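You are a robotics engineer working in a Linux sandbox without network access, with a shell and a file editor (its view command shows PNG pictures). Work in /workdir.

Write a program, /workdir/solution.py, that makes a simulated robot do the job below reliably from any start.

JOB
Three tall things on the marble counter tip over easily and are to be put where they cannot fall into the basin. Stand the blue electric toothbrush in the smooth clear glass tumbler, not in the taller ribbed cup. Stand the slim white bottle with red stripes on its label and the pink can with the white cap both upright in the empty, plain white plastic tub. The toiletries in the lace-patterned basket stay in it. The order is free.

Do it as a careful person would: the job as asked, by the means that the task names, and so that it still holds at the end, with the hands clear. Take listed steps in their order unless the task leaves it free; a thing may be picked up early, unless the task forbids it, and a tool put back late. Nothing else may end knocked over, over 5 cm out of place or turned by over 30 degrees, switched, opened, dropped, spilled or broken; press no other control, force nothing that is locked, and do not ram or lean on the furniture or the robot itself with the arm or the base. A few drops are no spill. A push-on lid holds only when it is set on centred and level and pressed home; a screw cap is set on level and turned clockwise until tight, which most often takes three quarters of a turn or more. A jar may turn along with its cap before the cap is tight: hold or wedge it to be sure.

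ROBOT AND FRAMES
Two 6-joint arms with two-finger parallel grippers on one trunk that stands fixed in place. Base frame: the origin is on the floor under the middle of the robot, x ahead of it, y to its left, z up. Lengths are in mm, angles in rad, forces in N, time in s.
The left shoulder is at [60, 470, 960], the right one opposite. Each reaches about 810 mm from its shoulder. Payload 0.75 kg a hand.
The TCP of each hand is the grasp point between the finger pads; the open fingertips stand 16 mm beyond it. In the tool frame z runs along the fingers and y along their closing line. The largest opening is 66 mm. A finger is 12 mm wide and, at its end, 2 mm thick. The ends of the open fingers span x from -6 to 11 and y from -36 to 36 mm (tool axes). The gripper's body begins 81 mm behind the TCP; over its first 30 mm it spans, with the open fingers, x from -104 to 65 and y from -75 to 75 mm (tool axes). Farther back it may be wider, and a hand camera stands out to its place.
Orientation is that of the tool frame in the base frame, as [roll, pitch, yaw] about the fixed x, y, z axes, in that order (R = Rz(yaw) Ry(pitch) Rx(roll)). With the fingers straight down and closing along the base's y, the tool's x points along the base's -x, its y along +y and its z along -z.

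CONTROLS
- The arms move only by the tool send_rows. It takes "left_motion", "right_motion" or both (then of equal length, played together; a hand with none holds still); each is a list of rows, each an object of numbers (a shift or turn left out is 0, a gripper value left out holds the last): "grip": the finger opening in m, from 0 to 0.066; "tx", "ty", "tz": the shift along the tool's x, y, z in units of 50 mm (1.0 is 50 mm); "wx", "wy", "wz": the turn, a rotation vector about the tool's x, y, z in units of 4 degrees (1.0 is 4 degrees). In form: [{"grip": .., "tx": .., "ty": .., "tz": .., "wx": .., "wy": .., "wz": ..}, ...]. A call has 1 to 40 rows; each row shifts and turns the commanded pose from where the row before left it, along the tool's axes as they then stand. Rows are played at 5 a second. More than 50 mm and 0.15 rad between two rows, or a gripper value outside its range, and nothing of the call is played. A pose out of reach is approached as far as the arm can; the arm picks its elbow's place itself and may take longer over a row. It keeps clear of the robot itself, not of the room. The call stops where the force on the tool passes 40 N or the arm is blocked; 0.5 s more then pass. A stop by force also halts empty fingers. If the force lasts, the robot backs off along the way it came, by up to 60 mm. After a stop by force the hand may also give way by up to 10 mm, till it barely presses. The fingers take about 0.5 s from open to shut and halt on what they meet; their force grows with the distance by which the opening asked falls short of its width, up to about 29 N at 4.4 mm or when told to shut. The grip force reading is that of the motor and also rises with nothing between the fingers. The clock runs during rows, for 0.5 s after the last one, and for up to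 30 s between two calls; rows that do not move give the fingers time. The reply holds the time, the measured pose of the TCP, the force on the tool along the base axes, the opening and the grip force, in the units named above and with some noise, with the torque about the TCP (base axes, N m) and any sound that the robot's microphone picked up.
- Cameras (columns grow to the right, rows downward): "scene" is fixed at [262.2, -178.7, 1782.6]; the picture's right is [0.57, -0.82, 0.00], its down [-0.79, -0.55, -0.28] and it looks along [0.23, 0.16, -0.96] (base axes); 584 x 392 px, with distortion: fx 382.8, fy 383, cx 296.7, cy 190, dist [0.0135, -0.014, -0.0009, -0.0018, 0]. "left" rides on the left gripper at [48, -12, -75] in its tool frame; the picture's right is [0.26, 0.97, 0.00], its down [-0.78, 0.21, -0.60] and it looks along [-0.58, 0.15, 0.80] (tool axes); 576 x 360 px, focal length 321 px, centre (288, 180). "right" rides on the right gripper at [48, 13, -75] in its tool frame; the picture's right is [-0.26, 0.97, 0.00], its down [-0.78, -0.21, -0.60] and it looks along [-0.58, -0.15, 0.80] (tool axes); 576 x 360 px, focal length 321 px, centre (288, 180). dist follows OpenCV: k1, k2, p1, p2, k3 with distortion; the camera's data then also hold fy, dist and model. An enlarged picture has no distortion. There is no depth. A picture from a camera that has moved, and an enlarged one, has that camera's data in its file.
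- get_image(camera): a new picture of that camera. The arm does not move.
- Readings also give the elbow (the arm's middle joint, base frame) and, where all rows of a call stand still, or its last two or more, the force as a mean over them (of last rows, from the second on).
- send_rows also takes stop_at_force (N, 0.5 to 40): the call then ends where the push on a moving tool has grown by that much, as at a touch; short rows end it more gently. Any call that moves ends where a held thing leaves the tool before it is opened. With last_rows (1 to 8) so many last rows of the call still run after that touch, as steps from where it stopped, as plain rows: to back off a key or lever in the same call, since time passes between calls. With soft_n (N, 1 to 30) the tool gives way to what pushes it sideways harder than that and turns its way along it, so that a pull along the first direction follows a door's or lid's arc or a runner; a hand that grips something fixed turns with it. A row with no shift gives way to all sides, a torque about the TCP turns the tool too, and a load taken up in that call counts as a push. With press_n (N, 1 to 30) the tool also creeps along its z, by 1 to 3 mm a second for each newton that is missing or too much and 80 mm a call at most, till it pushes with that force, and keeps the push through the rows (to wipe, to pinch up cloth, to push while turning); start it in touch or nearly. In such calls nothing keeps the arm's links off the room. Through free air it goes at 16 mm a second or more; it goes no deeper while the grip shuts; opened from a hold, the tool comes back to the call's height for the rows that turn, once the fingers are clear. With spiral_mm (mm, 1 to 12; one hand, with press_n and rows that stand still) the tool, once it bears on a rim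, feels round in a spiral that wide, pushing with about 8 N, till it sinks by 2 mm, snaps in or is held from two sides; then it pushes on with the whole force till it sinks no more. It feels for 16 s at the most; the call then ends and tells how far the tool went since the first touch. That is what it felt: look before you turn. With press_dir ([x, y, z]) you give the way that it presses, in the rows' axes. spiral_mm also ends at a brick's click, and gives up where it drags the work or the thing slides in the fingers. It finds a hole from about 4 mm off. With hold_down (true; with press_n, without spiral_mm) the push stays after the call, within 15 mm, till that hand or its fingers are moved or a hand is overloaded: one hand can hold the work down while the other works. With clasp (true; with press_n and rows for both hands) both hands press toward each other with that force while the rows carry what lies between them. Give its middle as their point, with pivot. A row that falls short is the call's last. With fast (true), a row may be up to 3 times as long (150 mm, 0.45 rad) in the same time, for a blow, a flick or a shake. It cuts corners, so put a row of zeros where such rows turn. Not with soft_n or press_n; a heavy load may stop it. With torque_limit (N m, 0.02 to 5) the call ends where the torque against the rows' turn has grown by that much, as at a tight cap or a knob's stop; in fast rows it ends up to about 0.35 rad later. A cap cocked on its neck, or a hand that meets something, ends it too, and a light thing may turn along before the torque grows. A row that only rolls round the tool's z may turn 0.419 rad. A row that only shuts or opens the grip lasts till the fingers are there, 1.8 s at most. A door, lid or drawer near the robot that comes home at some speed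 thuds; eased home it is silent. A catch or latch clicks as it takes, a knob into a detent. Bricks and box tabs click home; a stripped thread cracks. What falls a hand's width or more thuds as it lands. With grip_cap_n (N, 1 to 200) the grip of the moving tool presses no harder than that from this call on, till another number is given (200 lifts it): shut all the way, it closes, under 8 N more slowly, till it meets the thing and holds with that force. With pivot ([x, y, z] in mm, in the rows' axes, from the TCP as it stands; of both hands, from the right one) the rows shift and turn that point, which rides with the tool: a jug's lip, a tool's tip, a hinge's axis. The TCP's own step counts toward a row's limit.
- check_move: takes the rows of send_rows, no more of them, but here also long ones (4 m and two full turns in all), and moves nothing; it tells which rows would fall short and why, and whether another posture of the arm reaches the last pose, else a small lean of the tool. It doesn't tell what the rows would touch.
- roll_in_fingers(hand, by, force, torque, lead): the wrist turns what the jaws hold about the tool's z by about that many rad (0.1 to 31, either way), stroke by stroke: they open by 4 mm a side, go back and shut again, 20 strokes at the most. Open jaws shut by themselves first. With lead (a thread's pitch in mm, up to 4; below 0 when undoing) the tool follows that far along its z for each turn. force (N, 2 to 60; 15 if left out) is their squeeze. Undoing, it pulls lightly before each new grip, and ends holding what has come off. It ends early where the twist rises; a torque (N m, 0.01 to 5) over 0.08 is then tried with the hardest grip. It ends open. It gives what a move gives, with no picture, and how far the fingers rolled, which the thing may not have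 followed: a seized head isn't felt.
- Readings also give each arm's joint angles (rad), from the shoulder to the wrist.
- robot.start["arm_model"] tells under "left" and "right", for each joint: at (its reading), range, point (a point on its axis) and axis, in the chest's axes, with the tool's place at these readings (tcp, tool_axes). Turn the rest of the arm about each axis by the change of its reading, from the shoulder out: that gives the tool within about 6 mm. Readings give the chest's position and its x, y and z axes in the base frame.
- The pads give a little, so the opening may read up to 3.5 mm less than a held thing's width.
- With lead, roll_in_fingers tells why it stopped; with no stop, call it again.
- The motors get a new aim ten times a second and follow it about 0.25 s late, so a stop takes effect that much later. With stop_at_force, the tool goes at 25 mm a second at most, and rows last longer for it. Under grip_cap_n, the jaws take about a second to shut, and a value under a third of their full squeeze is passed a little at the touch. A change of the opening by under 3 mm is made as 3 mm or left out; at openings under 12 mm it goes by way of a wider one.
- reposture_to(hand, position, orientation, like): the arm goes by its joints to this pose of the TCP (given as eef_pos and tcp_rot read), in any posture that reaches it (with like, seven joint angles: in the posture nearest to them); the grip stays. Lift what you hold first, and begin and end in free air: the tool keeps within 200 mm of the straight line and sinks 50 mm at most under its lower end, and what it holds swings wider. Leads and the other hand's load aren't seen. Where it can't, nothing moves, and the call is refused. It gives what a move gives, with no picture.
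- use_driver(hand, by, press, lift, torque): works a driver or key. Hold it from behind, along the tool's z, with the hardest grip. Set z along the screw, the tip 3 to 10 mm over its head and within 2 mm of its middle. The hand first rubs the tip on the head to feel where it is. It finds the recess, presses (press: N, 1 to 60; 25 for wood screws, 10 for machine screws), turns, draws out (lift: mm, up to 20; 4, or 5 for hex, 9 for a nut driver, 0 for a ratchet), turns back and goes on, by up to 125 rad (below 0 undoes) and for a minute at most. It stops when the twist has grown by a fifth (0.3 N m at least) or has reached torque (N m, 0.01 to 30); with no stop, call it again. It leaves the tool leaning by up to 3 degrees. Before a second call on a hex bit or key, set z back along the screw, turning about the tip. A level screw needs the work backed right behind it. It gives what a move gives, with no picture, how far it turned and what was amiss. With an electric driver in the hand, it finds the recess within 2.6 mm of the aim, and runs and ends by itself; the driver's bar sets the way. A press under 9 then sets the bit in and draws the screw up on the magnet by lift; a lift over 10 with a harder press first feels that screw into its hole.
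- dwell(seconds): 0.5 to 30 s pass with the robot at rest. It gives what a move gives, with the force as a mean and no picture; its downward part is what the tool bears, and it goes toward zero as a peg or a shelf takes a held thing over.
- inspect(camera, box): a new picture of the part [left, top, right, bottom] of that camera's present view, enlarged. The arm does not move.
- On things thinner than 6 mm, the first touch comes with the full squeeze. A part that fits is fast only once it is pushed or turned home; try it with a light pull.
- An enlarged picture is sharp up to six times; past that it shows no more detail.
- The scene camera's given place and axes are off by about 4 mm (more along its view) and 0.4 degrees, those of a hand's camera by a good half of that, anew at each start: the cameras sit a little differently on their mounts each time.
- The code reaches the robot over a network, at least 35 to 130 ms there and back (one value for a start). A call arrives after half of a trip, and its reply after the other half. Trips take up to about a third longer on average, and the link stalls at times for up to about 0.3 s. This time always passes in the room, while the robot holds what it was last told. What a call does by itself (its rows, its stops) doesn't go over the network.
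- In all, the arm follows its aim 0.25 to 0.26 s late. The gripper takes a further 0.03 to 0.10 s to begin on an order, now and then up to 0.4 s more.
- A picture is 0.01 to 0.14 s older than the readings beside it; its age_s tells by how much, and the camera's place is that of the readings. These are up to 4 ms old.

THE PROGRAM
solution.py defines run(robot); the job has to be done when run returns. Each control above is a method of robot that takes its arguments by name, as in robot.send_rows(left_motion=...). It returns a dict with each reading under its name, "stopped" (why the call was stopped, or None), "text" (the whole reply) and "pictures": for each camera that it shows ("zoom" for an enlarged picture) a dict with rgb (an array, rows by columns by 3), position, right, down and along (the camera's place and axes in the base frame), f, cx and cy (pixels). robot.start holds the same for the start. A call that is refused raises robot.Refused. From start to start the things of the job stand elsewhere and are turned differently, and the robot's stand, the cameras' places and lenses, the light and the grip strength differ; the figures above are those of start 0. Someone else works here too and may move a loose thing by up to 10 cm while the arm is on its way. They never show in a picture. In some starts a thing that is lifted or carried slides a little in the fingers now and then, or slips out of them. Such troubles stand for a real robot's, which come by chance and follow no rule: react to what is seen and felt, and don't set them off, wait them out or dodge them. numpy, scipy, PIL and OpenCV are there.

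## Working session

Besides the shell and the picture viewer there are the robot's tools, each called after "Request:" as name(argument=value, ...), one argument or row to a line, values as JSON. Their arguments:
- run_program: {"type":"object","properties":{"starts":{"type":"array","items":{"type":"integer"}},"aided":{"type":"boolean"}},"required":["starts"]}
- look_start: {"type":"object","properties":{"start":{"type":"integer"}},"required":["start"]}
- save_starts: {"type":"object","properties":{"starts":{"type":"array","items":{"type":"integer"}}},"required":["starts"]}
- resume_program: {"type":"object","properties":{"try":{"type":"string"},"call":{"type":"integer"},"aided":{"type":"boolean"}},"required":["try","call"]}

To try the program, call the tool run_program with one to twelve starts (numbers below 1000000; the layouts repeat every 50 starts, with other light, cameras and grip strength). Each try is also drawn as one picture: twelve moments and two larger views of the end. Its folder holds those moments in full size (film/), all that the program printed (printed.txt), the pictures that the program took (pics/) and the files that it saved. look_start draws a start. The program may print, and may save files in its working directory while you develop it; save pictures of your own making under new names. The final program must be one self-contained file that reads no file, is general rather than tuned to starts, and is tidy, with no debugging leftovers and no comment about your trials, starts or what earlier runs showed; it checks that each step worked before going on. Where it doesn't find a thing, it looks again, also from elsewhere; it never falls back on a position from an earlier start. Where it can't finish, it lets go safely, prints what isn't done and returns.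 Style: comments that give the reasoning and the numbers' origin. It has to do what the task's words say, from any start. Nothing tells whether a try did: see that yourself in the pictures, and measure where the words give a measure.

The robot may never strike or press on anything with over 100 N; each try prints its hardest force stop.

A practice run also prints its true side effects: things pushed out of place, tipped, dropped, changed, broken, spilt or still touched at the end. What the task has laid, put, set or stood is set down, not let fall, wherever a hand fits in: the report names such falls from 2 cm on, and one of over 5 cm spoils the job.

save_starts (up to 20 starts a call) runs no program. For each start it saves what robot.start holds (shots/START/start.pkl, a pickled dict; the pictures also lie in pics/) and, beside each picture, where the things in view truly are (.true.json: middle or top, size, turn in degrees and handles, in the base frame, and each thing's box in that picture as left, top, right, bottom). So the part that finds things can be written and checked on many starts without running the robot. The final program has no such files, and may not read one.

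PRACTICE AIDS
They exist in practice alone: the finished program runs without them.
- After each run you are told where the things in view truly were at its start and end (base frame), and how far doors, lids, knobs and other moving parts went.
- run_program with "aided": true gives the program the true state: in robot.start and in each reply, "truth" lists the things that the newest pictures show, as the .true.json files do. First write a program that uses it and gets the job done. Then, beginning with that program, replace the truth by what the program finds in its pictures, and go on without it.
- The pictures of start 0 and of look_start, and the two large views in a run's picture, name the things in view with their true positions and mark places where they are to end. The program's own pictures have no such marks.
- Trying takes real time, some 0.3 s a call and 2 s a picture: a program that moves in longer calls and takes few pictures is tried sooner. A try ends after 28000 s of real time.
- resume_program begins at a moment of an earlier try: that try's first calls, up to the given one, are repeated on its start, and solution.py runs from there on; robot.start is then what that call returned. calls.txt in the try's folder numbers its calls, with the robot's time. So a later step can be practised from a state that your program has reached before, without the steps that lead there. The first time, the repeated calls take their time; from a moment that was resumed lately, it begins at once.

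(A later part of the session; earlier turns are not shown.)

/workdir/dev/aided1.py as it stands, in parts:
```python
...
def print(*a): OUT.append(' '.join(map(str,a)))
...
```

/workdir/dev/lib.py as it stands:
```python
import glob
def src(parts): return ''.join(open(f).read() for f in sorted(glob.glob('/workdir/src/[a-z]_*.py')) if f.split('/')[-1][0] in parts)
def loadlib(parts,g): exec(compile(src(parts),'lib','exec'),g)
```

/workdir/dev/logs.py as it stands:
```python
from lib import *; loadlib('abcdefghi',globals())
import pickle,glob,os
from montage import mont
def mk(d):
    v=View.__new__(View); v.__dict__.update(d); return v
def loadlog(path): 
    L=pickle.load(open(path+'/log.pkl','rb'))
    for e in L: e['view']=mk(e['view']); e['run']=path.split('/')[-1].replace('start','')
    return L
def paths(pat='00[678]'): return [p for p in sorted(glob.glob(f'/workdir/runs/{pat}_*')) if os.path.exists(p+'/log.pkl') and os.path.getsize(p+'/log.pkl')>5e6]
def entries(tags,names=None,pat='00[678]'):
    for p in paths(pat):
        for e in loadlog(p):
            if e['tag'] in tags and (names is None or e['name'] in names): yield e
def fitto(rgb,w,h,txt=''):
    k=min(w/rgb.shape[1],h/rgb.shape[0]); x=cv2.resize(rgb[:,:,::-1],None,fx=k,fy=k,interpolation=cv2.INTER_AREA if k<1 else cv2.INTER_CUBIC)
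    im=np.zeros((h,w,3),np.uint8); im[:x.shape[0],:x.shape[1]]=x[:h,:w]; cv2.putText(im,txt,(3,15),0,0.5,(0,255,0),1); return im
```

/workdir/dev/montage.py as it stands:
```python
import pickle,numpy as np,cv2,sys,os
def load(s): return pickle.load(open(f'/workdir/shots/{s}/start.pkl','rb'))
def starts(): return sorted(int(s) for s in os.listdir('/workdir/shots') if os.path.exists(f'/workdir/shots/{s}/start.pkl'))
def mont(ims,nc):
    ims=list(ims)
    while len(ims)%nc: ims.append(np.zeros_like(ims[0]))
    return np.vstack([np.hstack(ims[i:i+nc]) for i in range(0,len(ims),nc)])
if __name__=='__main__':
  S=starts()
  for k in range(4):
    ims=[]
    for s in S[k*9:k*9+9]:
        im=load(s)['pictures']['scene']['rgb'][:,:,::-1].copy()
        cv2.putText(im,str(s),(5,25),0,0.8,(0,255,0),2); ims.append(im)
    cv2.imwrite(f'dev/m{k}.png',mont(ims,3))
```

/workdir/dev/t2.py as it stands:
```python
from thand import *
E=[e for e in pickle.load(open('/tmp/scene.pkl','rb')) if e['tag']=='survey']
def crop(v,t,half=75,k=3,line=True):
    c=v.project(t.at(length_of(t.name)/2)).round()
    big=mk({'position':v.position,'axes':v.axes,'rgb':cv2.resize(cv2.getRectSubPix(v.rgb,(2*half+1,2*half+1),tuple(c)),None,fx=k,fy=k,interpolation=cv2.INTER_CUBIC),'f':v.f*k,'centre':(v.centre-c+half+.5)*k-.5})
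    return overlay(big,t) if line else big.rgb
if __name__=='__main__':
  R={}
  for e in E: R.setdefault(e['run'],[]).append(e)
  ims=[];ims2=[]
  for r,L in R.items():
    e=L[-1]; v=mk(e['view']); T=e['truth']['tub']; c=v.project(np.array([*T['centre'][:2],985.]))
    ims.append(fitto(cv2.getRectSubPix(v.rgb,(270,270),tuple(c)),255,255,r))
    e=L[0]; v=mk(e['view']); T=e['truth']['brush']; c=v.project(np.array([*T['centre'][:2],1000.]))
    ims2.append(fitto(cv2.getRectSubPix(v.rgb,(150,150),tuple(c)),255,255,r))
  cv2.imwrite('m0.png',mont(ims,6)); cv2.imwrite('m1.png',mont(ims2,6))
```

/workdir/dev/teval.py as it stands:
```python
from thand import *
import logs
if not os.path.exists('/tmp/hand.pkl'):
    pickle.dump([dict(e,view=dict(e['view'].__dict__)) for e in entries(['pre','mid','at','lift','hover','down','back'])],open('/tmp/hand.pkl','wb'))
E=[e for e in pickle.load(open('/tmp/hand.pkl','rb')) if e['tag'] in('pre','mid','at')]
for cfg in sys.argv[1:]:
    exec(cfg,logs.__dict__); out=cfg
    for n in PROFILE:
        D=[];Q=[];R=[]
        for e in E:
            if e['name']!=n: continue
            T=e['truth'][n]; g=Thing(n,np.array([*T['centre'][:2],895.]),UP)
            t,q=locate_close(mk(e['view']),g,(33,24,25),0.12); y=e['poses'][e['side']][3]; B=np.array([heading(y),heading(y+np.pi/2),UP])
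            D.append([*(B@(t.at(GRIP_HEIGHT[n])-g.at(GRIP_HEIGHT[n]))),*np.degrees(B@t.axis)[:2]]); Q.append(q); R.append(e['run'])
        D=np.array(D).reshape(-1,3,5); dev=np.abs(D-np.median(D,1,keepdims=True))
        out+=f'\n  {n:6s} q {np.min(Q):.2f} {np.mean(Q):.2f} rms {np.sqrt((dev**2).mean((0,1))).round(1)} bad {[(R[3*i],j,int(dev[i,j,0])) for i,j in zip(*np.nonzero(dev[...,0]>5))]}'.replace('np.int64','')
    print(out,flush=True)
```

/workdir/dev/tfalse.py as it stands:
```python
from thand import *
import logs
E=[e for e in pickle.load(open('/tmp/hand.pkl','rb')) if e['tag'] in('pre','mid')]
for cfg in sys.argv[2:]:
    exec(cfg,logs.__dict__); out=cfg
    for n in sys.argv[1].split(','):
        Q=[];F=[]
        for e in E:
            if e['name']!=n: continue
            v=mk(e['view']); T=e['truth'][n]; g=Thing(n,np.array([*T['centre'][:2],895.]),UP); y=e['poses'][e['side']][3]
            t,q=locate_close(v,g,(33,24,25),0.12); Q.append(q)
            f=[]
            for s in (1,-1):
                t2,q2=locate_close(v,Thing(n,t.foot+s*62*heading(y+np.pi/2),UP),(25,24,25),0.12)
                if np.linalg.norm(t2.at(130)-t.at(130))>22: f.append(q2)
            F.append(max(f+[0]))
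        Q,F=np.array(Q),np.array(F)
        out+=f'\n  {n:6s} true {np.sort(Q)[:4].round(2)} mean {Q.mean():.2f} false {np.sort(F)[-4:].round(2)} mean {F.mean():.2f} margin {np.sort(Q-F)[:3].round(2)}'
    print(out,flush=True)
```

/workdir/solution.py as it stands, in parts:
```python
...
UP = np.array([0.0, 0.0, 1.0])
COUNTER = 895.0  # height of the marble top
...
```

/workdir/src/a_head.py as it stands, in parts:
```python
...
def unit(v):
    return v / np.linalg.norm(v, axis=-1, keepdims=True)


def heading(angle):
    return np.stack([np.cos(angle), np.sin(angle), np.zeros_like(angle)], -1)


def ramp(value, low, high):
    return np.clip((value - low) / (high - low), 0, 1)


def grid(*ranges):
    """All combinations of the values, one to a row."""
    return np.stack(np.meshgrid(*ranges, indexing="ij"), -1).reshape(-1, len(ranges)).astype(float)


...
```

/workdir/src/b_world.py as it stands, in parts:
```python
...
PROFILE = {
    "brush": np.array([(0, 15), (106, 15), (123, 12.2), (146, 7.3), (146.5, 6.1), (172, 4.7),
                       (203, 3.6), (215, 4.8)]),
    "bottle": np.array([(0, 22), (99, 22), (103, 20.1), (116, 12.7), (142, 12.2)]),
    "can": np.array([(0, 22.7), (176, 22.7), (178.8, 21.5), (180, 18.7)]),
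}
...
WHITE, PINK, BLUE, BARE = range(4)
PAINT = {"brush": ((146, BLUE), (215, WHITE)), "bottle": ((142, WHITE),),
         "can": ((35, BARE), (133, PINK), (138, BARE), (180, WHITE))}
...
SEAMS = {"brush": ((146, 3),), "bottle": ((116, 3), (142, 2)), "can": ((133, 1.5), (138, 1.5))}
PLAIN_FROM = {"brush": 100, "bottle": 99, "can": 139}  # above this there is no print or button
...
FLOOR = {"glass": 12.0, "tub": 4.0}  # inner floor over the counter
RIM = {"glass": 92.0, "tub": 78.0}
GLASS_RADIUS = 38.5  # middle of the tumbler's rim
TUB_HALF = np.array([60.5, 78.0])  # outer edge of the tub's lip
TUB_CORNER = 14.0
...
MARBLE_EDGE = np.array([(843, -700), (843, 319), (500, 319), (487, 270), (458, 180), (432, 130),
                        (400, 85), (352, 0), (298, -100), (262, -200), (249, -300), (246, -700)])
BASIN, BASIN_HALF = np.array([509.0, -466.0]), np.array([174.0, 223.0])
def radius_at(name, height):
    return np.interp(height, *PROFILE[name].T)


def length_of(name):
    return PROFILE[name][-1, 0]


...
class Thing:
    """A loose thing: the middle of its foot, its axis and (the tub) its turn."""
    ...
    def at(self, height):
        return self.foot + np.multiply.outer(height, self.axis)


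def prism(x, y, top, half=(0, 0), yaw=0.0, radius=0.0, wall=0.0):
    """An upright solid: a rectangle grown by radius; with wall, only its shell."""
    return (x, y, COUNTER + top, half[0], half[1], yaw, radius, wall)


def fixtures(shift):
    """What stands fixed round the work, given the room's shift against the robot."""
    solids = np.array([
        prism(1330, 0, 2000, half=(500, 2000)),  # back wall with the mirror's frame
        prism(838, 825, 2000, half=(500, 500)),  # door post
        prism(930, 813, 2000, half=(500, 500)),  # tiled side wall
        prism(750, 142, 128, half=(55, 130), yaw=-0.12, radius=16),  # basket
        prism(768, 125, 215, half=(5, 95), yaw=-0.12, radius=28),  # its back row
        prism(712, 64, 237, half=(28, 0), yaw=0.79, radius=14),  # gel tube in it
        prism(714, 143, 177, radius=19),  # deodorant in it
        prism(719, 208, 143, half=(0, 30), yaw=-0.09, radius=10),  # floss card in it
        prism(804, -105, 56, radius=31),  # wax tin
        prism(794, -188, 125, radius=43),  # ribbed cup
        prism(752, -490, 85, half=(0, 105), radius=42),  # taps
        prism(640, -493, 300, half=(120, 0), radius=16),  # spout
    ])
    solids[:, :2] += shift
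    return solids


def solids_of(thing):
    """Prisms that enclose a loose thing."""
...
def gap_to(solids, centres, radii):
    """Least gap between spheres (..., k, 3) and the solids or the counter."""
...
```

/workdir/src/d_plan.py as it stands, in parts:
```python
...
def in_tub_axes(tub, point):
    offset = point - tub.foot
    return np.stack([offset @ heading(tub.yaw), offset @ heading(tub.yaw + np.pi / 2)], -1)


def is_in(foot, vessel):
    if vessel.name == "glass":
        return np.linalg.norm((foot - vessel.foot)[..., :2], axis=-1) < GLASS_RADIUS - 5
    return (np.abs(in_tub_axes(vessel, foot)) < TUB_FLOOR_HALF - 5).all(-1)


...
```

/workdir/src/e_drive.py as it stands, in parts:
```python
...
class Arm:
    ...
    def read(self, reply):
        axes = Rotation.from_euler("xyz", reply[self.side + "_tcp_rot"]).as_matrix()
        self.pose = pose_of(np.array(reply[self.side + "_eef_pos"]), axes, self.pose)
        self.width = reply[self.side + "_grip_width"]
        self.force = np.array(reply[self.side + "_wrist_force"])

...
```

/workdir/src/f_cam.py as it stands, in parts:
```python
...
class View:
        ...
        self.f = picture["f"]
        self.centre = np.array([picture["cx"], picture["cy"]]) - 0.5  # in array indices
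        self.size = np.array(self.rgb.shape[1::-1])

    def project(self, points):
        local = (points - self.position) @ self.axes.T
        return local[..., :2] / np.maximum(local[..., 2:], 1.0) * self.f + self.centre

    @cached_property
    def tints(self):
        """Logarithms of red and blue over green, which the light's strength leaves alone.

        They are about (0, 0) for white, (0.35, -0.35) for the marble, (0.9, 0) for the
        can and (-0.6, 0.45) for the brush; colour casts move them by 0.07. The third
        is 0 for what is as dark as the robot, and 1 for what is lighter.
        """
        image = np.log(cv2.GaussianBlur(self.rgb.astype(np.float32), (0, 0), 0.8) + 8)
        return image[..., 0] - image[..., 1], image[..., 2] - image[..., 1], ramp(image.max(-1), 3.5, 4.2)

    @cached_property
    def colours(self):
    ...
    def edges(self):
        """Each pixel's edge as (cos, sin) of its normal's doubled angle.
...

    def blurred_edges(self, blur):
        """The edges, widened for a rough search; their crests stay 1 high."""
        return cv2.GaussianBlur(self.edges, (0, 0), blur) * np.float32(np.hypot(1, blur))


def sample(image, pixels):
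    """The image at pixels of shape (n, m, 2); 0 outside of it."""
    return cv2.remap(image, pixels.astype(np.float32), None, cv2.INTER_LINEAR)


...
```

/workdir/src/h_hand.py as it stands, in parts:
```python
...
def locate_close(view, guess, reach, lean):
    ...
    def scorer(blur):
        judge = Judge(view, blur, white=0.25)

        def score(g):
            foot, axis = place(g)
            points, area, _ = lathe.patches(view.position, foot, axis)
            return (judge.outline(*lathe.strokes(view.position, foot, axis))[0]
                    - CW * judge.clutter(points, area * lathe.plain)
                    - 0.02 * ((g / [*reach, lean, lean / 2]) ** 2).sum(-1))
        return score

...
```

```bash
cd /workdir; cat > src/g_fit.py <<'E'
# ---------------------------------------------------------------------------
# Fitting shapes to a picture. A shape is drawn for many guesses at once, as
# strokes, which should lie on edges, and patches, which should show a colour.
# ---------------------------------------------------------------------------

class Lathe:
    """How a round thing looks. Angles round its axis count from the camera's side."""

    def __init__(self, name):
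        profile = PROFILE[name]
        knots = np.vstack([(0, 0), profile, (profile[-1, 0], 0)]).astype(float)
        sides = np.diff(knots, axis=0)
        self.knots = knots[:-1]
        self.normals = unit(sides[:, ::-1] * [-1, 1]) + [0, 1e-9]  # (along, outward)
        # Either half of the outline climbs each band of the profile at the angle where
        # that turns away from the camera, and runs round the knots from band to band.
        # A stroke's end is (height, radius, band, other band, share of the other's angle).
        strokes, patches = [], []
        for band, (knot, side) in enumerate(zip(knots, sides)):
            length = np.linalg.norm(side)
            turn = np.linalg.det(self.normals[[band, band - 1]])
            if band and turn > 0:
                cuts = np.linspace(0, 1, 2 + int(knot[1] / 4 * min(1, 2 * turn)))
                strokes += [[(*knot, band - 1, band, t) for t in pair]
                            for pair in zip(cuts, cuts[1:])]
            if side[0] > 0:
                cuts = np.linspace(0, 1, 2 + int(length / 7))
                strokes += [[(*(knot + t * side), band, band, 0) for t in pair]
                            for pair in zip(cuts, cuts[1:])]
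            count = 1 + int(length / 18)
            for t in (np.arange(count) + 0.5) / count if band else ():
                height, radius = knot + t * side
                patches += [(height, radius, band, share, length / count)
                            for share in (-0.7, -0.24, 0.24, 0.7)]
        weights = [1.0] * len(strokes)
        for height, weight in SEAMS[name]:
            # The angle of band 0, the foot's underside, stands for 0 here. A seam round
            # the very top runs the other way, as it encloses the bright top face.
            band = np.searchsorted(profile[:, 0], height)
            cuts = np.linspace(0, 1, 6)[::1 if height == length_of(name) else -1]
            strokes += [[(height, radius_at(name, height), 0, band, t) for t in pair]
                        for pair in zip(cuts, cuts[1:])]
            weights += [weight] * 5
        self.stroke_table, self.weights = np.array(strokes), np.array(weights)
        self.patch_table = np.array(patches)
        tops, colours = map(np.array, zip(*PAINT[name]))
        self.stroke_colours = colours[np.searchsorted(tops, self.stroke_table[:, 0, 0])]
        self.patch_colours = colours[np.searchsorted(tops, self.patch_table[:, 0])]
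        self.plain = self.patch_table[:, 0] > PLAIN_FROM[name]

    def seen_from(self, eye, foot, axis):
        """The things' own axes, the eye in them, and the angle where each band turns away."""
        along = ((eye - foot) * axis).sum(-1, keepdims=True)
        toward = eye - foot - along * axis
        apart = np.linalg.norm(toward, axis=-1, keepdims=True) + 1e-6
        frame = np.stack([axis, toward / apart, np.cross(axis, toward) / apart], 1)
        slope = self.normals[:, 0] / self.normals[:, 1]
        cone = self.knots[:, 1] - slope * (along - self.knots[:, 0])
        limits = np.arccos(np.clip(cone / apart, -1, 1))
        limits[:, 0] = 0
        return frame, along, apart, limits

    @staticmethod
    def points(foot, frame, height, radius, angle):
        local = np.stack([np.broadcast_to(height, angle.shape), radius * np.cos(angle),
                          radius * np.sin(angle)], -1)
        return foot[:, None] + local @ frame

    def strokes(self, eye, foot, axis):
        frame, along, _, limits = self.seen_from(eye, foot, axis)
        height, radius, first, second, share = self.stroke_table.reshape(-1, 5).T
        angle = limits[:, first.astype(int)] * (1 - share) + limits[:, second.astype(int)] * share
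        # A band that faces the camera all round, or nowhere, has no outline.
        shown = (first != second) | ((angle > 0) & (angle < np.pi))
        # Except from well above, a seam round the very top is the outline itself.
        shown &= (first > 0) | (height < self.knots[-1, 0]) | (along > height + 200)
        right, left = (self.points(foot, frame, height, radius, s * angle) for s in (1, -1))
        starts = np.hstack([right[:, ::2], left[:, 1::2]])
        ends = np.hstack([right[:, 1::2], left[:, ::2]])
        weights = np.tile(shown[:, ::2] * self.weights, 2)
        return starts, ends, weights, np.tile(self.stroke_colours, 2)

    def patches(self, eye, foot, axis):
        frame, along, apart, limits = self.seen_from(eye, foot, axis)
        height, radius, band, share, length = self.patch_table.T
        limit, normal = limits[:, band.astype(int)], self.normals[band.astype(int)]
        angle = limit * share
        facing = normal[:, 0] * (along - height) + normal[:, 1] * (apart * np.cos(angle) - radius)
        area = np.maximum(facing, 0) * length * radius * limit
        area /= area.sum(-1, keepdims=True) + 1e-9
        return self.points(foot, frame, height, radius, angle), area, self.patch_colours


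LATHES = {name: Lathe(name) for name in PROFILE}


def pick(found, colours):
    return found[:, np.arange(len(colours)), colours]


class Judge:
    """Tells how well shapes fit a picture, forgiving about blur pixels of misfit.

    The last four are numbers or maps over the picture: how much an edge, a white
    and a blue pixel count there, and whether the view is free.
    """

    def __init__(self, view, blur, edge=1.0, white=1.0, blue=1.0, seen=1.0):
        self.view, self.blur = view, blur
        inside = np.pad(np.ones(view.size[::-1] - 12, np.float32), 6)  # the border is no edge
        ones = np.ones_like(inside)
        self.edges = np.dstack([view.blurred_edges(blur) * (ones * edge)[..., None], inside * seen])
        colours = view.colours * np.dstack([ones * white, ones, ones * blue, ones])
        self.colours = cv2.GaussianBlur(colours, (0, 0), blur)
        # Seen at a grazing angle, as along an outline, pink and blue turn pale.
        self.rims = np.maximum(self.colours, self.colours[..., :1] * np.float32([1, 0.6, 0.6, 0]))

    def outline(self, starts, ends, weight, colours, doubt=60):
        """How much of the strokes lies on edges and parts their colour from another.

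        Strokes run anticlockwise round their colour. doubt pixels of them are taken to
        fail, so that no short piece wins by chance. Also gives the share in sight.
        """
        a, b = self.view.project(starts), self.view.project(ends)
        dx, dy = np.moveaxis(b - a, -1, 0)
        length = np.hypot(dx, dy) + 1e-6
        middle, outward = (a + b) / 2, np.stack([-dy, dx], -1) / length[..., None]
        found = sample(self.edges, middle)
        edge = ((dy * dy - dx * dx) * found[..., 0] - 2 * dx * dy * found[..., 1]) / length ** 2
        near = 1.5 + self.blur
        inner, outer, beyond = (pick(sample(self.rims, middle + d * outward), colours)
                                for d in (-near, near, near + FAR))
        outer = np.maximum(outer, beyond)  # else a highlight within would pass for the outline
        length = length * weight + 1e-9
        seen = length * found[..., 2]
        matched = (seen * (np.minimum(edge, 1) + 0.7 * (inner - outer))).sum(-1)
        return matched / (seen.sum(-1) + doubt), seen.sum(-1) / length.sum(-1)

    def paint(self, points, area, colours):
        """How much of what is in sight of the patches shows their colours."""
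        pixels = self.view.project(points)
        area = area * sample(self.edges, pixels)[..., 2]
        return (area * pick(sample(self.colours, pixels), colours)).sum(-1) / (area.sum(-1) + 0.1)

    def clutter(self, points, area):
        """How full of edges the picture is at those of the patches that are in sight."""
        pixels = self.view.project(points)
        area = area * sample(self.edges, pixels)[..., 2]
        return (area * sample(self.view.busy, pixels)).sum(-1) / (area.sum(-1) + 0.01)


def in_parts(score, guesses):
    return np.concatenate([score(guesses[i:i + 2000]) for i in range(0, len(guesses), 2000)])


def best_apart(guesses, scores, apart, count):
    """The best guesses, each differing from all better ones by more than apart."""
    order = np.argsort(-scores)[:4000]
    picks = []
    while len(order) and len(picks) < count:
        picks.append(guesses[order[0]])
        order = order[(np.abs(guesses[order] - picks[-1]) > apart).any(-1)]
    return np.array(picks)


def climb(score, guesses, spread, rounds):
    """Improves each guess by random tries; gives them and their scores, best first.

    The cloud of tries takes on the shape of its best ones, and so follows ridges.
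    """
    rng = np.random.default_rng(0)
    count, size = guesses.shape
    cloud = np.tile(np.diag(np.square(spread, dtype=float)), (count, 1, 1))
    for _ in range(rounds):
        steps = rng.standard_normal((count, 64, size)) @ np.linalg.cholesky(cloud).swapaxes(1, 2)
        steps[:, 0] = 0
        scores = score((guesses[:, None] + steps).reshape(-1, size)).reshape(count, -1)
        elite = np.take_along_axis(steps, np.argsort(-scores)[:, :8, None], 1)
        guesses = guesses + np.average(elite, 1, 0.7 ** np.arange(8))
        cloud = 0.45 * cloud + 0.55 * elite.swapaxes(1, 2) @ elite / 8
    scores = score(guesses)
    return guesses[np.argsort(-scores)], -np.sort(-scores)


E
python - <<'E'
p='/workdir/src/f_cam.py'; s=open(p).read()
s=s.replace('''    def blurred_edges(''','''    @cached_property
    def busy(self):
        return cv2.GaussianBlur(np.linalg.norm(self.edges, axis=-1), (0, 0), 5)

    def blurred_edges(''')
open(p,'w').write(s)
p='/workdir/src/h_hand.py'; s=open(p).read()
s=s.replace("axis))[0]\n","axis), doubt=250)[0]\n").replace("CW *","0.7 *").replace("white=0.25)","white=0.25)  # the tiles and the basket are white too")
open(p,'w').write(s)
p='/workdir/src/b_world.py'; s=open(p).read()
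s=s.replace('''def fixtures(shift):
    """What stands fixed round the work, given the room's shift against the robot."""
    solids = np.array([
        prism(1330, 0, 2000, half=(500, 2000)),  # back wall with the mirror's frame
        prism(838, 825, 2000, half=(500, 500)),  # door post
        prism(930, 813, 2000, half=(500, 500)),  # tiled side wall
        prism(750''','''def fixtures(shift, walls=True):
    """What stands fixed round the work, given the room's shift against the robot."""
    solids = np.array([
        prism(1330, 0, 2000, half=(500, 2000)),  # back wall with the mirror's frame
        prism(838, 825, 2000, half=(500, 500)),  # door post
        prism(930, 813, 2000, half=(500, 500)),  # tiled side wall
    ] * walls + [
        prism(750''')
open(p,'w').write(s)
E
cat > src/i_scene.py <<'E'
# ---------------------------------------------------------------------------
# Finding the room and the things in the scene camera's picture
# ---------------------------------------------------------------------------

def rounded_box(half, corner, count):
    """Points round a rectangle with round corners, anticlockwise; the last is the first."""
    angles = np.radians(np.arange(16) // 4 * 90 + np.arange(16) % 4 * 30)
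    signs = np.repeat([(1, 1), (-1, 1), (-1, -1), (1, -1)], 4, 0)
    knots = signs * (np.asarray(half) - corner) + corner * heading(angles)[:, :2]
    knots = np.vstack([knots, knots[:1]])
    way = np.concatenate([[0], np.cumsum(np.linalg.norm(np.diff(knots, axis=0), axis=1))])
    return np.column_stack([np.interp(np.linspace(0, way[-1], count), way, c) for c in knots.T])


RING = heading(np.linspace(0, 2 * np.pi, 48, endpoint=False))
LIP = rounded_box(TUB_HALF, TUB_CORNER, 60)
INNER_LIP = rounded_box(TUB_HALF - 7.5, TUB_CORNER - 6, 60)


def at_height(spots, height):
    return np.pad(spots[..., :2], [(0, 0)] * (spots.ndim - 1) + [(0, 1)],
                  constant_values=COUNTER + height)


def placed(outline, spots, height):
    """An outline (k, 2) set at each (x, y, yaw), at a height over the counter."""
    along, across = heading(spots[:, 2:3]), heading(spots[:, 2:3] + np.pi / 2)
    return at_height(spots[:, None], height) + outline[:, :1] * along + outline[:, 1:] * across


def rim_of(vessel):
    outline = (LIP + INNER_LIP) / 2 if vessel.name == "tub" else GLASS_RADIUS * RING[:, :2]
    return placed(outline, np.array([[*vessel.foot[:2], vessel.yaw]]), RIM[vessel.name])


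def prism_points(solid):
    x, y, top, hx, hy, yaw, radius, wall = solid
    ring = rounded_box(np.array([hx, hy]) + radius + wall, radius + wall, 60)
    return np.vstack([placed(ring, np.array([[x, y, yaw]]), h) for h in (0, top - COUNTER)])


def band_points(thing):
    """Points round each band of a tall thing."""
    across = np.linalg.svd(thing.axis[None])[2][1:]
    rings = [thing.at(h) + (r + 2) * RING[::3, :2] @ across for h, r in PROFILE[thing.name]]
    return [np.array(pair) for pair in zip(rings, rings[1:])]


def hull_mask(view, bodies):
    """1 where the picture shows any of the bodies, each given by points round it."""
    mask = np.zeros(view.rgb.shape[:2], np.float32)
    for points in bodies:
        pixels = np.clip(view.project(points.reshape(-1, 3)), -9999, 9999).astype(np.int32)
        cv2.fillConvexPoly(mask, cv2.convexHull(pixels), 1)
    return mask


def sphere_mask(view, centres, radii):
    mask = np.zeros(view.rgb.shape[:2], np.float32)
    sizes = radii * view.f / np.linalg.norm(centres - view.position, axis=-1)
    for pixel, size in zip(view.project(centres).clip(-9999, 9999).astype(int), sizes):
        cv2.circle(mask, tuple(map(int, pixel)), int(size), 1, -1)
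    return mask


def marble_depth(points, shift):
    """How far points lie inside the marble's edges."""
    points = points[..., :2] - shift
    p = points[..., None, :] - MARBLE_EDGE[:-1]
    side = np.diff(MARBLE_EDGE, axis=0)
    share = np.clip((p * side).sum(-1) / (side * side).sum(-1), 0, 1)
    to_edge = np.linalg.norm(p - share[..., None] * side, axis=-1).min(-1)
    front = np.interp(points[..., 1], *MARBLE_EDGE[:1:-1, ::-1].T)
    inside = (points[..., 0] > front) & (points < MARBLE_EDGE[1]).all(-1)
    to_basin = (np.linalg.norm((points - BASIN) / BASIN_HALF, axis=-1) - 1) * BASIN_HALF.mean()
    return np.minimum(np.where(inside, to_edge, -to_edge), to_basin)


def free_places(shift, margin):
    """Points on the marble, 10 mm apart, and at least margin from the fixtures."""
    places = grid(np.arange(250, 840, 10), np.arange(-450, 320, 10), [COUNTER]) + [*shift, 0]
    clear = gap_to(fixtures(shift), places[:, None] + (margin + 1) * UP, 0) > margin
    return places[clear & (marble_depth(places, shift) > 0)]


def find_shift(view):
    """The room's shift against the robot: that which lays the marble's edges on theirs."""
    points = grid(np.arange(220, 870, 7), np.arange(-480, 345, 7), [COUNTER])
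    depth = marble_depth(points, 0)
    points, sign = points[np.abs(depth) < 14], np.sign(depth[np.abs(depth) < 14])
    marble = cv2.GaussianBlur(view.marble, (0, 0), 2) - np.float32(0.5)

    def score(shifts):
        return sample(marble, view.project(at_height(points[:, :2] + shifts[:, None], 0))) @ sign

    shifts = grid(np.arange(-80, 81, 8), np.arange(-200, 201, 8))
    return climb(score, best_apart(shifts, score(shifts), 20, 3), [4, 4], 5)[0][0]


def find_tub(view, places, seen):
    """The tub near one of the places, and its score: a white lip with two edges."""
    inside = np.vstack([LIP[::2] * 0.95, LIP[::4] * 0.6])

    def scorer(blur):
        judge = Judge(view, blur, seen=seen)

        def score(spots):
            total = 0.4 * judge.paint(placed(inside, spots, RIM["tub"]), 1 / len(inside),
                                      [WHITE] * len(inside))
            for ring, colour, weight in ((LIP, WHITE, 0.5), (INNER_LIP, BARE, 0.3)):
                points = placed(ring, spots, RIM["tub"])
                fit, sight = judge.outline(points[:, :-1], points[:, 1:], 1, [colour] * 59, 200)
                total += weight * fit
            return total * sight ** 0.2
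        return score

    pixels = view.pixels_per_mm(places.mean(0))
    spots = np.vstack([places * [1, 1, 0] + yaw * UP for yaw in np.radians(np.arange(0, 180, 12))])
    spots = best_apart(spots, in_parts(scorer(5 * pixels), spots), [15, 15, 0.4], 8)
    spots, _ = climb(scorer(2 * pixels), spots, [4, 4, 0.08], 5)
    spots, scores = climb(scorer(0.8), spots[:3], [1.5, 1.5, 0.02], 8)
    return Thing("tub", at_height(spots[0], 0), UP, spots[0, 2]), scores[0]


def find_glass(view, places, seen):
    """The tumbler near one of the places, and its score: its rim is a thin dark ring.

    The ribbed cup's rim is not dark, nor is it of this size.
    """
    light = np.log(view.rgb[..., 0].astype(np.float32) + 16)  # the marble is lightest in red
    image = np.dstack([cv2.GaussianBlur(light, (0, 0), 0.8), np.ones_like(light) * seen])

    def score(spots):
        middle = at_height(spots[:, None], RIM["glass"])
        inner, ring, outer = (sample(image, view.project(middle + (GLASS_RADIUS + d) * RING))
                              for d in (-3.5, 0, 3.5))
        darker = np.clip((np.minimum(inner, outer) - ring)[..., 0] / 0.25, -1, 1)
        return (darker * ring[..., 1]).sum(-1) / (ring[..., 1].sum(-1) + 12)

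    # The ring is 3 mm wide, so the search goes in steps of 2.5.
    spots = (places[:, None, :2] + grid(*[np.arange(-3.75, 4, 2.5)] * 2)).reshape(-1, 2)
    spots, scores = climb(score, best_apart(spots, in_parts(score, spots), 10, 3), [1, 1], 5)
    return Thing("glass", at_height(spots[0], 0), UP), scores[0]


def behind_tub(tub, eye, points):
    """Whether the tub's wall is in the way: the sight line crosses it once below the lip."""
    share = np.maximum(COUNTER + RIM["tub"] - points[..., 2:], 0) / (eye[2] - points[..., 2:])
    inside, over = ((np.abs(in_tub_axes(tub, p)) < TUB_HALF).all(-1)
                    for p in (points, points + share * (eye - points)))
    return inside != over


def footing(spots, things):
    """The points under the spots on which a thing would stand: counter or vessel's floor."""
    feet = at_height(spots, 0)
    for name in FLOOR.keys() & things.keys():
        feet[..., 2] += FLOOR[name] * is_in(feet, things[name])
    return feet


def backdrop(view, shift, tub):
    """How much an edge, a white and a blue pixel tell of a tall thing, over the picture."""
    edge = view.project(at_height(MARBLE_EDGE + shift, 0)).astype(np.int32)
    marble = cv2.fillPoly(np.zeros_like(view.marble), [edge], 1)
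    basin = hull_mask(view, [at_height(RING[:, :2] * BASIN_HALF + BASIN + shift, 0)])
    clutter = hull_mask(view, map(prism_points, fixtures(shift, walls=False)))
    white = (0.4 + 0.6 * marble * (1 - basin)) * (1 - 0.8 * clutter)
    if tub:
        # Inside it, only the caps are as bright as its lip.
        light = cv2.GaussianBlur(view.rgb[..., 1].astype(np.float32), (0, 0), 0.8)
        lip = float(np.quantile(sample(light, view.project(rim_of(tub))), 0.8)) + 1
        inside = hull_mask(view, map(prism_points, solids_of(tub)))
        white = np.where(inside, ramp(light / lip, 0.5, 0.95), white)
    return 1 - 0.6 * clutter, white, 1 - clutter  # the basket holds blue things too


def shape_fit(judge, name, foot, axis, tub):
    """Scores guesses at a tall thing in the scene; also gives the share in sight."""
    lathe, eye = LATHES[name], judge.view.position
    starts, ends, weight, colours = lathe.strokes(eye, foot, axis)
    points, area, paints = lathe.patches(eye, foot, axis)
    area = area * np.isin(paints, (PINK, BLUE))  # not white, which glare on the marble is too
    if tub:
        weight = weight * ~behind_tub(tub, eye, starts)
        area = area * ~behind_tub(tub, eye, points)
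    outline, sight = judge.outline(starts, ends, weight, colours)
    # Little of the colour shows from straight above, but nothing else has any of it.
    return (outline + 0.5 * np.sqrt(judge.paint(points, area, paints))) * np.sqrt(sight), sight


def find_standing(judges, name, places, things, last):
    """The likeliest place of an upright thing, and its score. last is where it was."""
    def scorer(judge):
        def score(spots):
            feet = footing(spots, things)
            fit, sight = shape_fit(judge, name, feet, np.tile(UP, (len(feet), 1)), things.get("tub"))
            if last is None:
                return fit
            # Where it was, less proof will do, and none if that place is hidden.
            apart = np.linalg.norm(spots - last.foot[:2], axis=-1)
            return fit + (0.12 + 0.25 * (1 - sight)) * ramp(apart, 25, 10) - 1e-4 * apart.clip(0, 25)
        return score

    rough, fine = map(scorer, judges)
    spots = (places[:, None, :2] + grid([-2.5, 2.5], [-2.5, 2.5])).reshape(-1, 2)
    spots, scores = climb(fine, best_apart(spots, in_parts(rough, spots), 7, 24), [2, 2], 6)
    return Thing(name, footing(spots[0], things), UP), scores[0]


FINDERS = {"tub": find_tub, "glass": find_glass}
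# Scores that pass, about midway between the things' own and the best of anything else.
ENOUGH = {"tub": 0.42, "glass": 0.32, "brush": 0.3, "bottle": 0.3, "can": 0.36}


def find_things(view, shift, known, seen=1.0):
    """The things that the picture shows where seen is 1. known is where they were."""
    things = {}
    for name, finder in FINDERS.items():
        thing, score = finder(view, free_places(shift, 30), seen)
        note(name, score, thing)
        if score > ENOUGH[name]:
            things[name] = thing
    weights = backdrop(view, shift, things.get("tub"))
    places = free_places(shift, 10)
    blurs = 2 * view.pixels_per_mm(places.mean(0)), 0.8
    # From above, one white cap is much like another: the surest thing is taken first,
    # and its part of the picture is then left out for the others.
    while names := [name for name in PROFILE if name not in things]:
        judges = [Judge(view, blur, *weights, seen) for blur in blurs]
        found = [find_standing(judges, name, places, things, known.get(name)) for name in names]
        thing, score = max(found, key=lambda pair: pair[1] / ENOUGH[pair[0].name])
        note(thing.name, score, thing)
        if score < ENOUGH[thing.name]:
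            break
        things[thing.name] = thing
        seen = seen * (1 - hull_mask(view, band_points(thing)))
    return things
FAR=6
def note(*a): pass

E
python - <<'E'
p='/workdir/src/f_cam.py'; s=open(p).read()
s=s.replace('''    @cached_property
    def tints(''','''    def pixels_per_mm(self, point):
        return self.f / np.linalg.norm(point - self.position)

    @cached_property
    def tints(''')
open(p,'w').write(s)
E
cd dev; cat > t3.py <<'E'
from logs import *
import time,sys,logs
from multiprocessing import Pool
E=[e for e in pickle.load(open('/tmp/scene.pkl','rb')) if e['tag']=='survey']
for a in sys.argv[1:]: exec(a,logs.__dict__)
cv2.setNumThreads(1)
R={}
for e in E: R.setdefault(e['run'],[]).append(e)
def one(r):
    out=[]; known={}; rng=np.random.default_rng(0)
    for i,e in enumerate(R[r]):
        v=mk(e['view']); t0=time.time(); N={}
        logs.note=lambda n,s,t: N.update({n:(s,t)})
        if i==0: sh=find_shift(v)
        T={n:np.array(e['truth'][n]['centre'][:2]) for n in ENOUGH}
        if i: known={n:Thing(n,np.array([*(T[n]+off+rng.normal(0,4,2)),895]),UP) for n in PROFILE}
        th=find_things(v,sh,known); off=(N['tub'][1].foot[:2]-T['tub']+N['glass'][1].foot[:2]-T['glass'])/2
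        for n in ENOUGH:
            out.append((n,i>0,n in PROFILE and e['truth'][n]['foot_top_z'][0]>897,N[n][0] if n in N else 0,np.hypot(*(N[n][1].foot[:2]-T[n]-off)) if n in N else 99,f'{r}/{i}',time.time()-t0))
    return out
S={}
for out in Pool(2).map(one,R):
    for o in out: S.setdefault(o[:3],[]).append(o[3:])
for k,L in sorted(S.items()):
    A=np.array([l[:2] for l in L])
    print(k,'score mean %.2f low'%A[:,0].mean(),[(L[i][2],round(float(A[i,0]),2)) for i in np.argsort(A[:,0])[:3]],'err rms %.1f'%np.sqrt((A[:,1]**2).mean()),[(L[i][2],round(float(A[i,1]))) for i in np.argsort(-A[:,1])[:3]])
print(L[0][3])
E
time python t3.py
```

```text
('bottle', False, False) score mean 0.42 low [('007_6/0', 0.35), ('007_5/0', 0.37), ('007_3/0', 0.38)] err rms 2.6 [('007_5/0', 6), ('008_12/0', 4), ('008_8/0', 3)]
('bottle', True, False) score mean 0.56 low [('007_4/1', 0.51), ('008_2/1', 0.52), ('008_8/2', 0.52)] err rms 3.1 [('008_8/1', 5), ('008_8/3', 5), ('008_8/2', 5)]
('bottle', True, True) score mean 0.41 low [('008_2/2', 0.27), ('008_11/2', 0.29), ('008_11/3', 0.29)] err rms 1.7 [('007_5/1', 5), ('007_5/2', 4), ('007_5/3', 4)]
('brush', False, False) score mean 0.69 low [('008_11/0', 0.32), ('008_10/0', 0.41), ('008_8/0', 0.46)] err rms 3.4 [('008_11/0', 10), ('008_10/0', 8), ('007_4/0', 3)]
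('brush', True, False) score mean 0.81 low [('008_11/2', 0.42), ('008_11/1', 0.43), ('008_10/1', 0.53)] err rms 3.1 [('008_11/1', 11), ('008_10/1', 8), ('006_0/1', 2)]
('brush', True, True) score mean 0.89 low [('007_3/3', 0.6), ('008_11/3', 0.63), ('008_8/3', 0.73)] err rms 1.7 [('008_12/2', 4), ('008_12/3', 3), ('008_11/3', 3)]
('can', False, False) score mean 0.86 low [('007_18/0', 0.71), ('008_15/0', 0.74), ('008_9/0', 0.77)] err rms 1.9 [('008_9/0', 4), ('007_18/0', 3), ('008_8/0', 3)]
('can', True, False) score mean 0.97 low [('007_18/1', 0.83), ('007_18/2', 0.84), ('008_15/1', 0.87)] err rms 1.9 [('007_18/2', 3), ('008_9/1', 3), ('008_9/2', 3)]
('can', True, True) score mean 0.84 low [('008_10/2', 0.46), ('008_10/1', 0.47), ('008_10/3', 0.56)] err rms 1.9 [('008_9/3', 3), ('008_9/4', 3), ('008_15/3', 3)]
('glass', False, False) score mean 0.76 low [('008_9/0', 0.6), ('008_11/0', 0.62), ('007_4/0', 0.75)] err rms 1.5 [('008_8/0', 3), ('008_7/0', 3), ('007_4/0', 2)]
('glass', True, False) score mean 0.69 low [('007_4/2', 0.45), ('007_4/3', 0.45), ('007_4/1', 0.46)] err rms 1.3 [('008_7/2', 3), ('008_7/3', 3), ('008_7/1', 3)]
('tub', False, False) score mean 0.62 low [('008_2/0', 0.57), ('007_5/0', 0.57), ('008_17/0', 0.59)] err rms 1.5 [('008_8/0', 3), ('008_7/0', 3), ('007_4/0', 2)]
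('tub', True, False) score mean 0.61 low [('007_18/3', 0.52), ('007_18/4', 0.52), ('008_2/3', 0.53)] err rms 1.3 [('008_7/2', 3), ('008_7/3', 3), ('008_7/1', 3)]
5.634406328201294
real	3m27.477s
user	6m34.421s
sys	0m3.757s
```

```bash
cd /workdir; python - <<'E'
p='src/g_fit.py'; s=open(p).read()
s=s.replace("near + FAR))","near + 6))").replace("""        outer = np.maximum(outer, beyond)  # else a highlight within would pass for the outline
""","""        # Else a highlight within the colour would pass for its outline.
        outer = np.maximum(outer, beyond * np.not_equal(colours, WHITE))
""")
open(p,'w').write(s)
p='src/i_scene.py'; s=open(p).read()
s=s.replace("""    return (outline + 0.5 * np.sqrt(judge.paint(points, area, paints))) * np.sqrt(sight), sight""","""    paint = np.interp(judge.paint(points, area, paints), (0.01, 0.06, 1), (0, 0.17, 0.45))
    return (outline + paint) * np.sqrt(sight), sight""").replace("FAR=6\n","")
open(p,'w').write(s)
E
cd dev; cat > t6.py <<'E'
from t2 import *
R={}
for e in E: R.setdefault(e['run'],[]).append(e)
ims=[]
for r,i in [('008_2',2),('008_11',2),('007_4',2),('007_1',1),('008_17',3),('007_3',1)]:
    e=R[r][i]; v=mk(e['view']); sh=find_shift(v); tub=find_tub(v,free_places(sh,30),1.)[0]; T=e['truth']['bottle']
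    t=Thing('bottle',np.array([*(np.array(T['centre'][:2])+tub.foot[:2]-e['truth']['tub']['centre'][:2]),899.]),UP)
    W=backdrop(v,sh,tub); J=[Judge(v,b,*W) for b in (2,.8)]
    t,q=find_standing(J,'bottle',t.foot[None]+grid([-10,0,10],[-10,0,10],[0]),{'tub':tub},None)
    def vv(a): return mk({**e['view'],'rgb':a})
    ed=np.linalg.norm(v.edges,axis=-1)
    ims+=[fitto(crop(v,t,45,3,False),250,250,f'{r} {q:.2f}'),fitto(crop(vv(np.dstack([J[1].colours[...,0]*255]*3).astype(np.uint8)),t,45,3),250,250,''),fitto(crop(vv(np.dstack([ed*255]*3).astype(np.uint8)),t,45,3),250,250,'')]
cv2.imwrite('m0.png',mont(ims,6))
E
python t6.py
```

```text
(no output)
```

View /workdir/dev/m0.png

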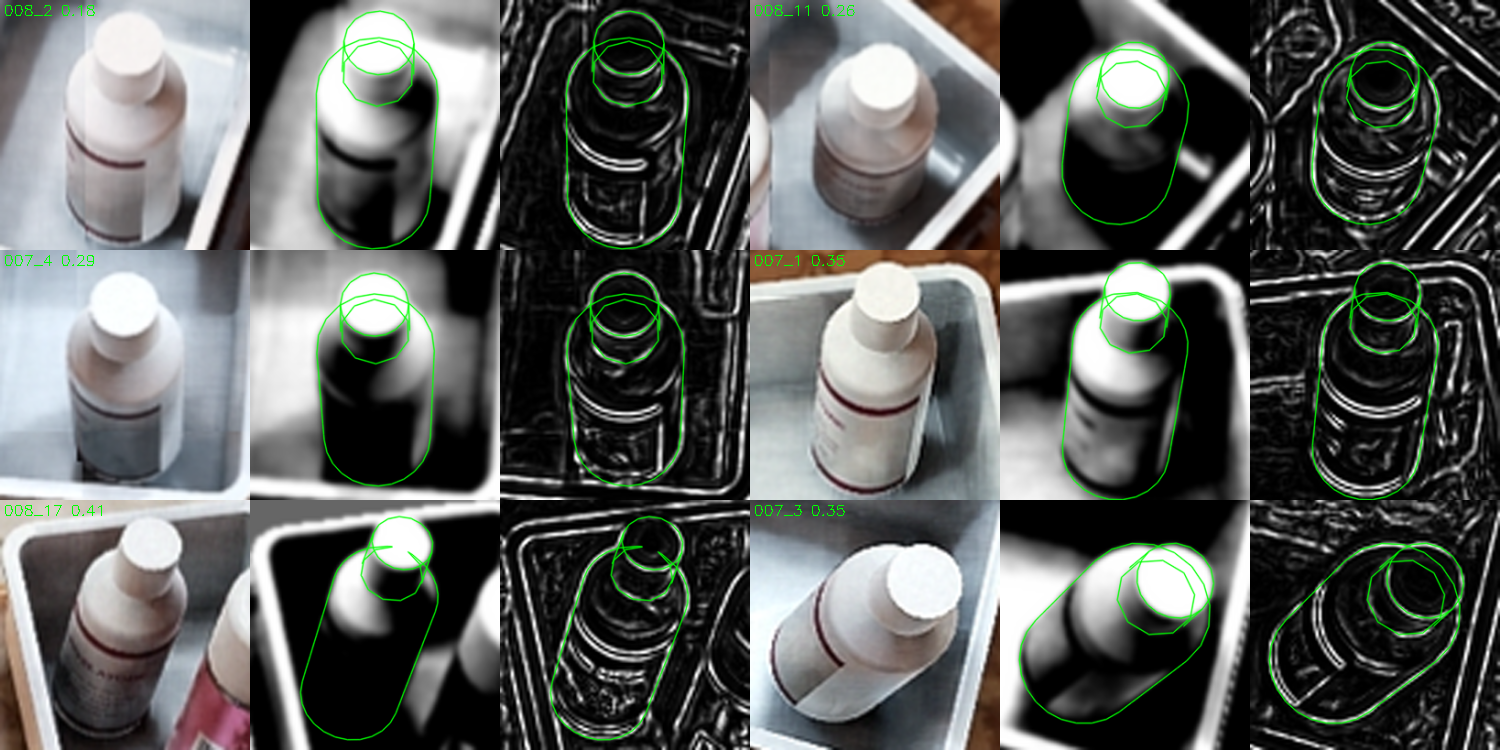

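```bash
cd /workdir; python - <<'E'
p='src/g_fit.py'; s=open(p).read()
s=s.replace("""        # Else a highlight within the colour would pass for its outline.
        outer = np.maximum(outer, beyond * np.not_equal(colours, WHITE))
""","""        # White in shade may be duller than what is round it. Pink and blue must not go on
        # beyond, else a highlight within them would pass for their outline.
        step = np.where(np.equal(colours, WHITE), np.maximum(inner - outer, 0),
                        inner - np.maximum(outer, beyond))
""").replace("0.7 * (inner - outer)","0.7 * step")
open(p,'w').write(s)
E
cd dev; time python t3.py; python teval.py pass & python tfalse.py bottle pass; wait
```

```text
('bottle', False, False) score mean 0.44 low [('007_3/0', 0.38), ('007_4/0', 0.39), ('008_11/0', 0.4)] err rms 2.7 [('007_5/0', 6), ('008_12/0', 4), ('008_8/0', 4)]
('bottle', True, False) score mean 0.57 low [('007_4/1', 0.51), ('008_2/1', 0.55), ('008_8/2', 0.56)] err rms 3.1 [('008_8/1', 5), ('008_8/3', 5), ('008_8/2', 5)]
('bottle', True, True) score mean 0.51 low [('008_2/2', 0.37), ('008_15/2', 0.41), ('008_14/1', 0.43)] err rms 1.8 [('007_5/1', 5), ('007_5/2', 4), ('007_5/3', 4)]
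('brush', False, False) score mean 0.66 low [('008_11/0', 0.34), ('008_10/0', 0.41), ('008_8/0', 0.46)] err rms 2.5 [('008_10/0', 8), ('007_4/0', 3), ('008_11/0', 2)]
('brush', True, False) score mean 0.78 low [('008_11/1', 0.46), ('008_11/2', 0.46), ('008_10/1', 0.53)] err rms 2.1 [('008_10/1', 8), ('006_0/1', 2), ('007_6/2', 2)]
('brush', True, True) score mean 0.85 low [('007_3/3', 0.58), ('008_11/3', 0.6), ('008_8/3', 0.7)] err rms 1.8 [('007_18/4', 4), ('008_12/2', 3), ('008_12/3', 3)]
('can', False, False) score mean 0.81 low [('007_18/0', 0.65), ('008_15/0', 0.69), ('008_9/0', 0.71)] err rms 1.9 [('008_9/0', 4), ('007_18/0', 3), ('008_8/0', 3)]
('can', True, False) score mean 0.92 low [('007_18/1', 0.78), ('007_18/2', 0.78), ('008_15/1', 0.81)] err rms 1.9 [('007_18/2', 3), ('008_9/1', 3), ('008_9/2', 3)]
('can', True, True) score mean 0.81 low [('008_10/2', 0.46), ('008_10/1', 0.47), ('008_10/3', 0.54)] err rms 1.9 [('008_9/3', 3), ('008_9/4', 3), ('008_15/3', 3)]
('glass', False, False) score mean 0.76 low [('008_9/0', 0.6), ('008_11/0', 0.62), ('007_4/0', 0.75)] err rms 1.5 [('008_8/0', 3), ('008_7/0', 3), ('007_4/0', 2)]
('glass', True, False) score mean 0.69 low [('007_4/2', 0.45), ('007_4/3', 0.45), ('007_4/1', 0.46)] err rms 1.3 [('008_7/2', 3), ('008_7/3', 3), ('008_7/1', 3)]
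('tub', False, False) score mean 0.63 low [('007_5/0', 0.57), ('008_2/0', 0.59), ('008_17/0', 0.59)] err rms 1.5 [('008_8/0', 3), ('008_7/0', 3), ('007_4/0', 2)]
('tub', True, False) score mean 0.62 low [('007_18/3', 0.52), ('008_17/3', 0.54), ('007_18/4', 0.54)] err rms 1.3 [('008_7/2', 3), ('008_7/3', 3), ('008_7/1', 3)]
5.1541266441345215
pass
  bottle true [0.17 0.17 0.18 0.18] mean 0.24 false [0.18 0.19 0.19 0.24] mean 0.12 margin [0.03 0.04 0.05]
pass
  brush  q 0.22 0.37 rms [3.1 1.  1.6 0.9 0.3] bad [('007_1', (2), 6), ('007_6', (1), 15), ('008_17', (0), 6)]
  bottle q 0.17 0.24 rms [0.7 1.  1.2 0.6 0.2] bad []
  can    q 0.24 0.39 rms [2.2 1.6 1.4 0.9 0.5] bad [('008_9', (0), 6), ('008_9', (2), 9), ('008_9', (0), 7), ('008_9', (2), 5)]
real	3m40.647s
user	7m0.112s
sys	0m4.571s
```

```bash
cd /workdir; python - <<'E'
import glob,re,ast
import numpy as np
for p in sorted(glob.glob('runs/00[678]_*/trace.txt')):
    z0=None; out=[]; name=None; rows=[]
    for l in open(p):
        if re.match(r'(can|bottle|brush) ',l):
            name=l.split()[0]+' p'+re.findall(r'\[([^\]]*)\]',l)[1].split()[1]; rows=[]; out.append((name,rows))
        m=re.match(r'\s+(shut|lift|arrive|hover|d\d+|down)\s+t (\S+) pose \[([^\]]*)\].* w (\S+) F \[[^\]]*\] (.*)',l)
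        if m and m[5].strip()!='None':
            z=float(m[3].split()[2]); c,tilt,ft=ast.literal_eval(m[5]); rows.append((m[1],round(z-ft[0]),round(ft[0]-895),tilt,m[4]))
        if 'LOST' in l or 'STOP' in l: rows.append(l.strip()[:70])
    for n,r in out:
        h=[x[1] for x in r if type(x)==tuple]
        if h and (max(h)-min(h)>7 or len(h)<len(r)): print(p.split('/')[1],n,[x if type(x)==str else ' '.join(map(str,x)) for x in r if x[0] not in('hover',)][:8])
E
```

```text
008_start14 can p24. ['shut 153 -1 5 44.9', 'lift 177 6 3 44.4', 'arrive 172 77 2 44.4', 'd84 171 67 2 44.4', 'd51 176 20 3 44.4', 'd22 176 4 3 44.4', 'd9 176 4 2 44.4', 'd2 175 4 2 44.4']
008_start15 brush p30. ['shut 162 0 1 7.6', 'lift 177 2 1 6.8', 'arrive 207 88 9 6.8', 'd90 206 49 7 6.8', 'd57 207 11 7 6.8', 'd22 205 12 5 6.7', 'd9 204 12 5 6.8', 'd2 182 12 4 6.1']
008_start17 brush p30. ['shut 162 0 5 9.8', 'lift 179 0 5 8.5', 'arrive 178 103 4 8.5', 'd90 178 87 3 8.5', 'd57 178 49 3 8.5', 'd22 178 19 3 8.5', 'd9 178 12 3 8.5', 'd2 178 12 3 8.5']
008_start17 can p18. ['shut 150 0 6 44.8', 'lift 162 10 5 43.6', 'arrive 162 83 5 42.1', 'd84 162 64 6 42.1', 'd51 162 43 5 42.1', 'd22 163 23 6 42.1', 'd9 163 17 6 42.1', 'd2 163 3 5 42.1']
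008_start8 brush p30. ['shut 161 0 4 6.5', 'lift 172 7 1 5.0', 'arrive 175 97 2 5.0', 'd90 175 91 3 5.0', 'd57 175 45 3 4.3', 'd22 174 17 2 4.3', 'd9 174 12 2 4.3', 'd2 174 12 2 4.3']
008_start8 bottle p24. ['shut 128 0 0 23.8', 'lift 127 18 1 23.8', 'STOP stopped in row 6 (left hand): the held thing left the tool; the c', 'arrive 196 0 0 0.0', 'LOST stopped in row 6 (left hand): the held thing left the tool; the c']
```

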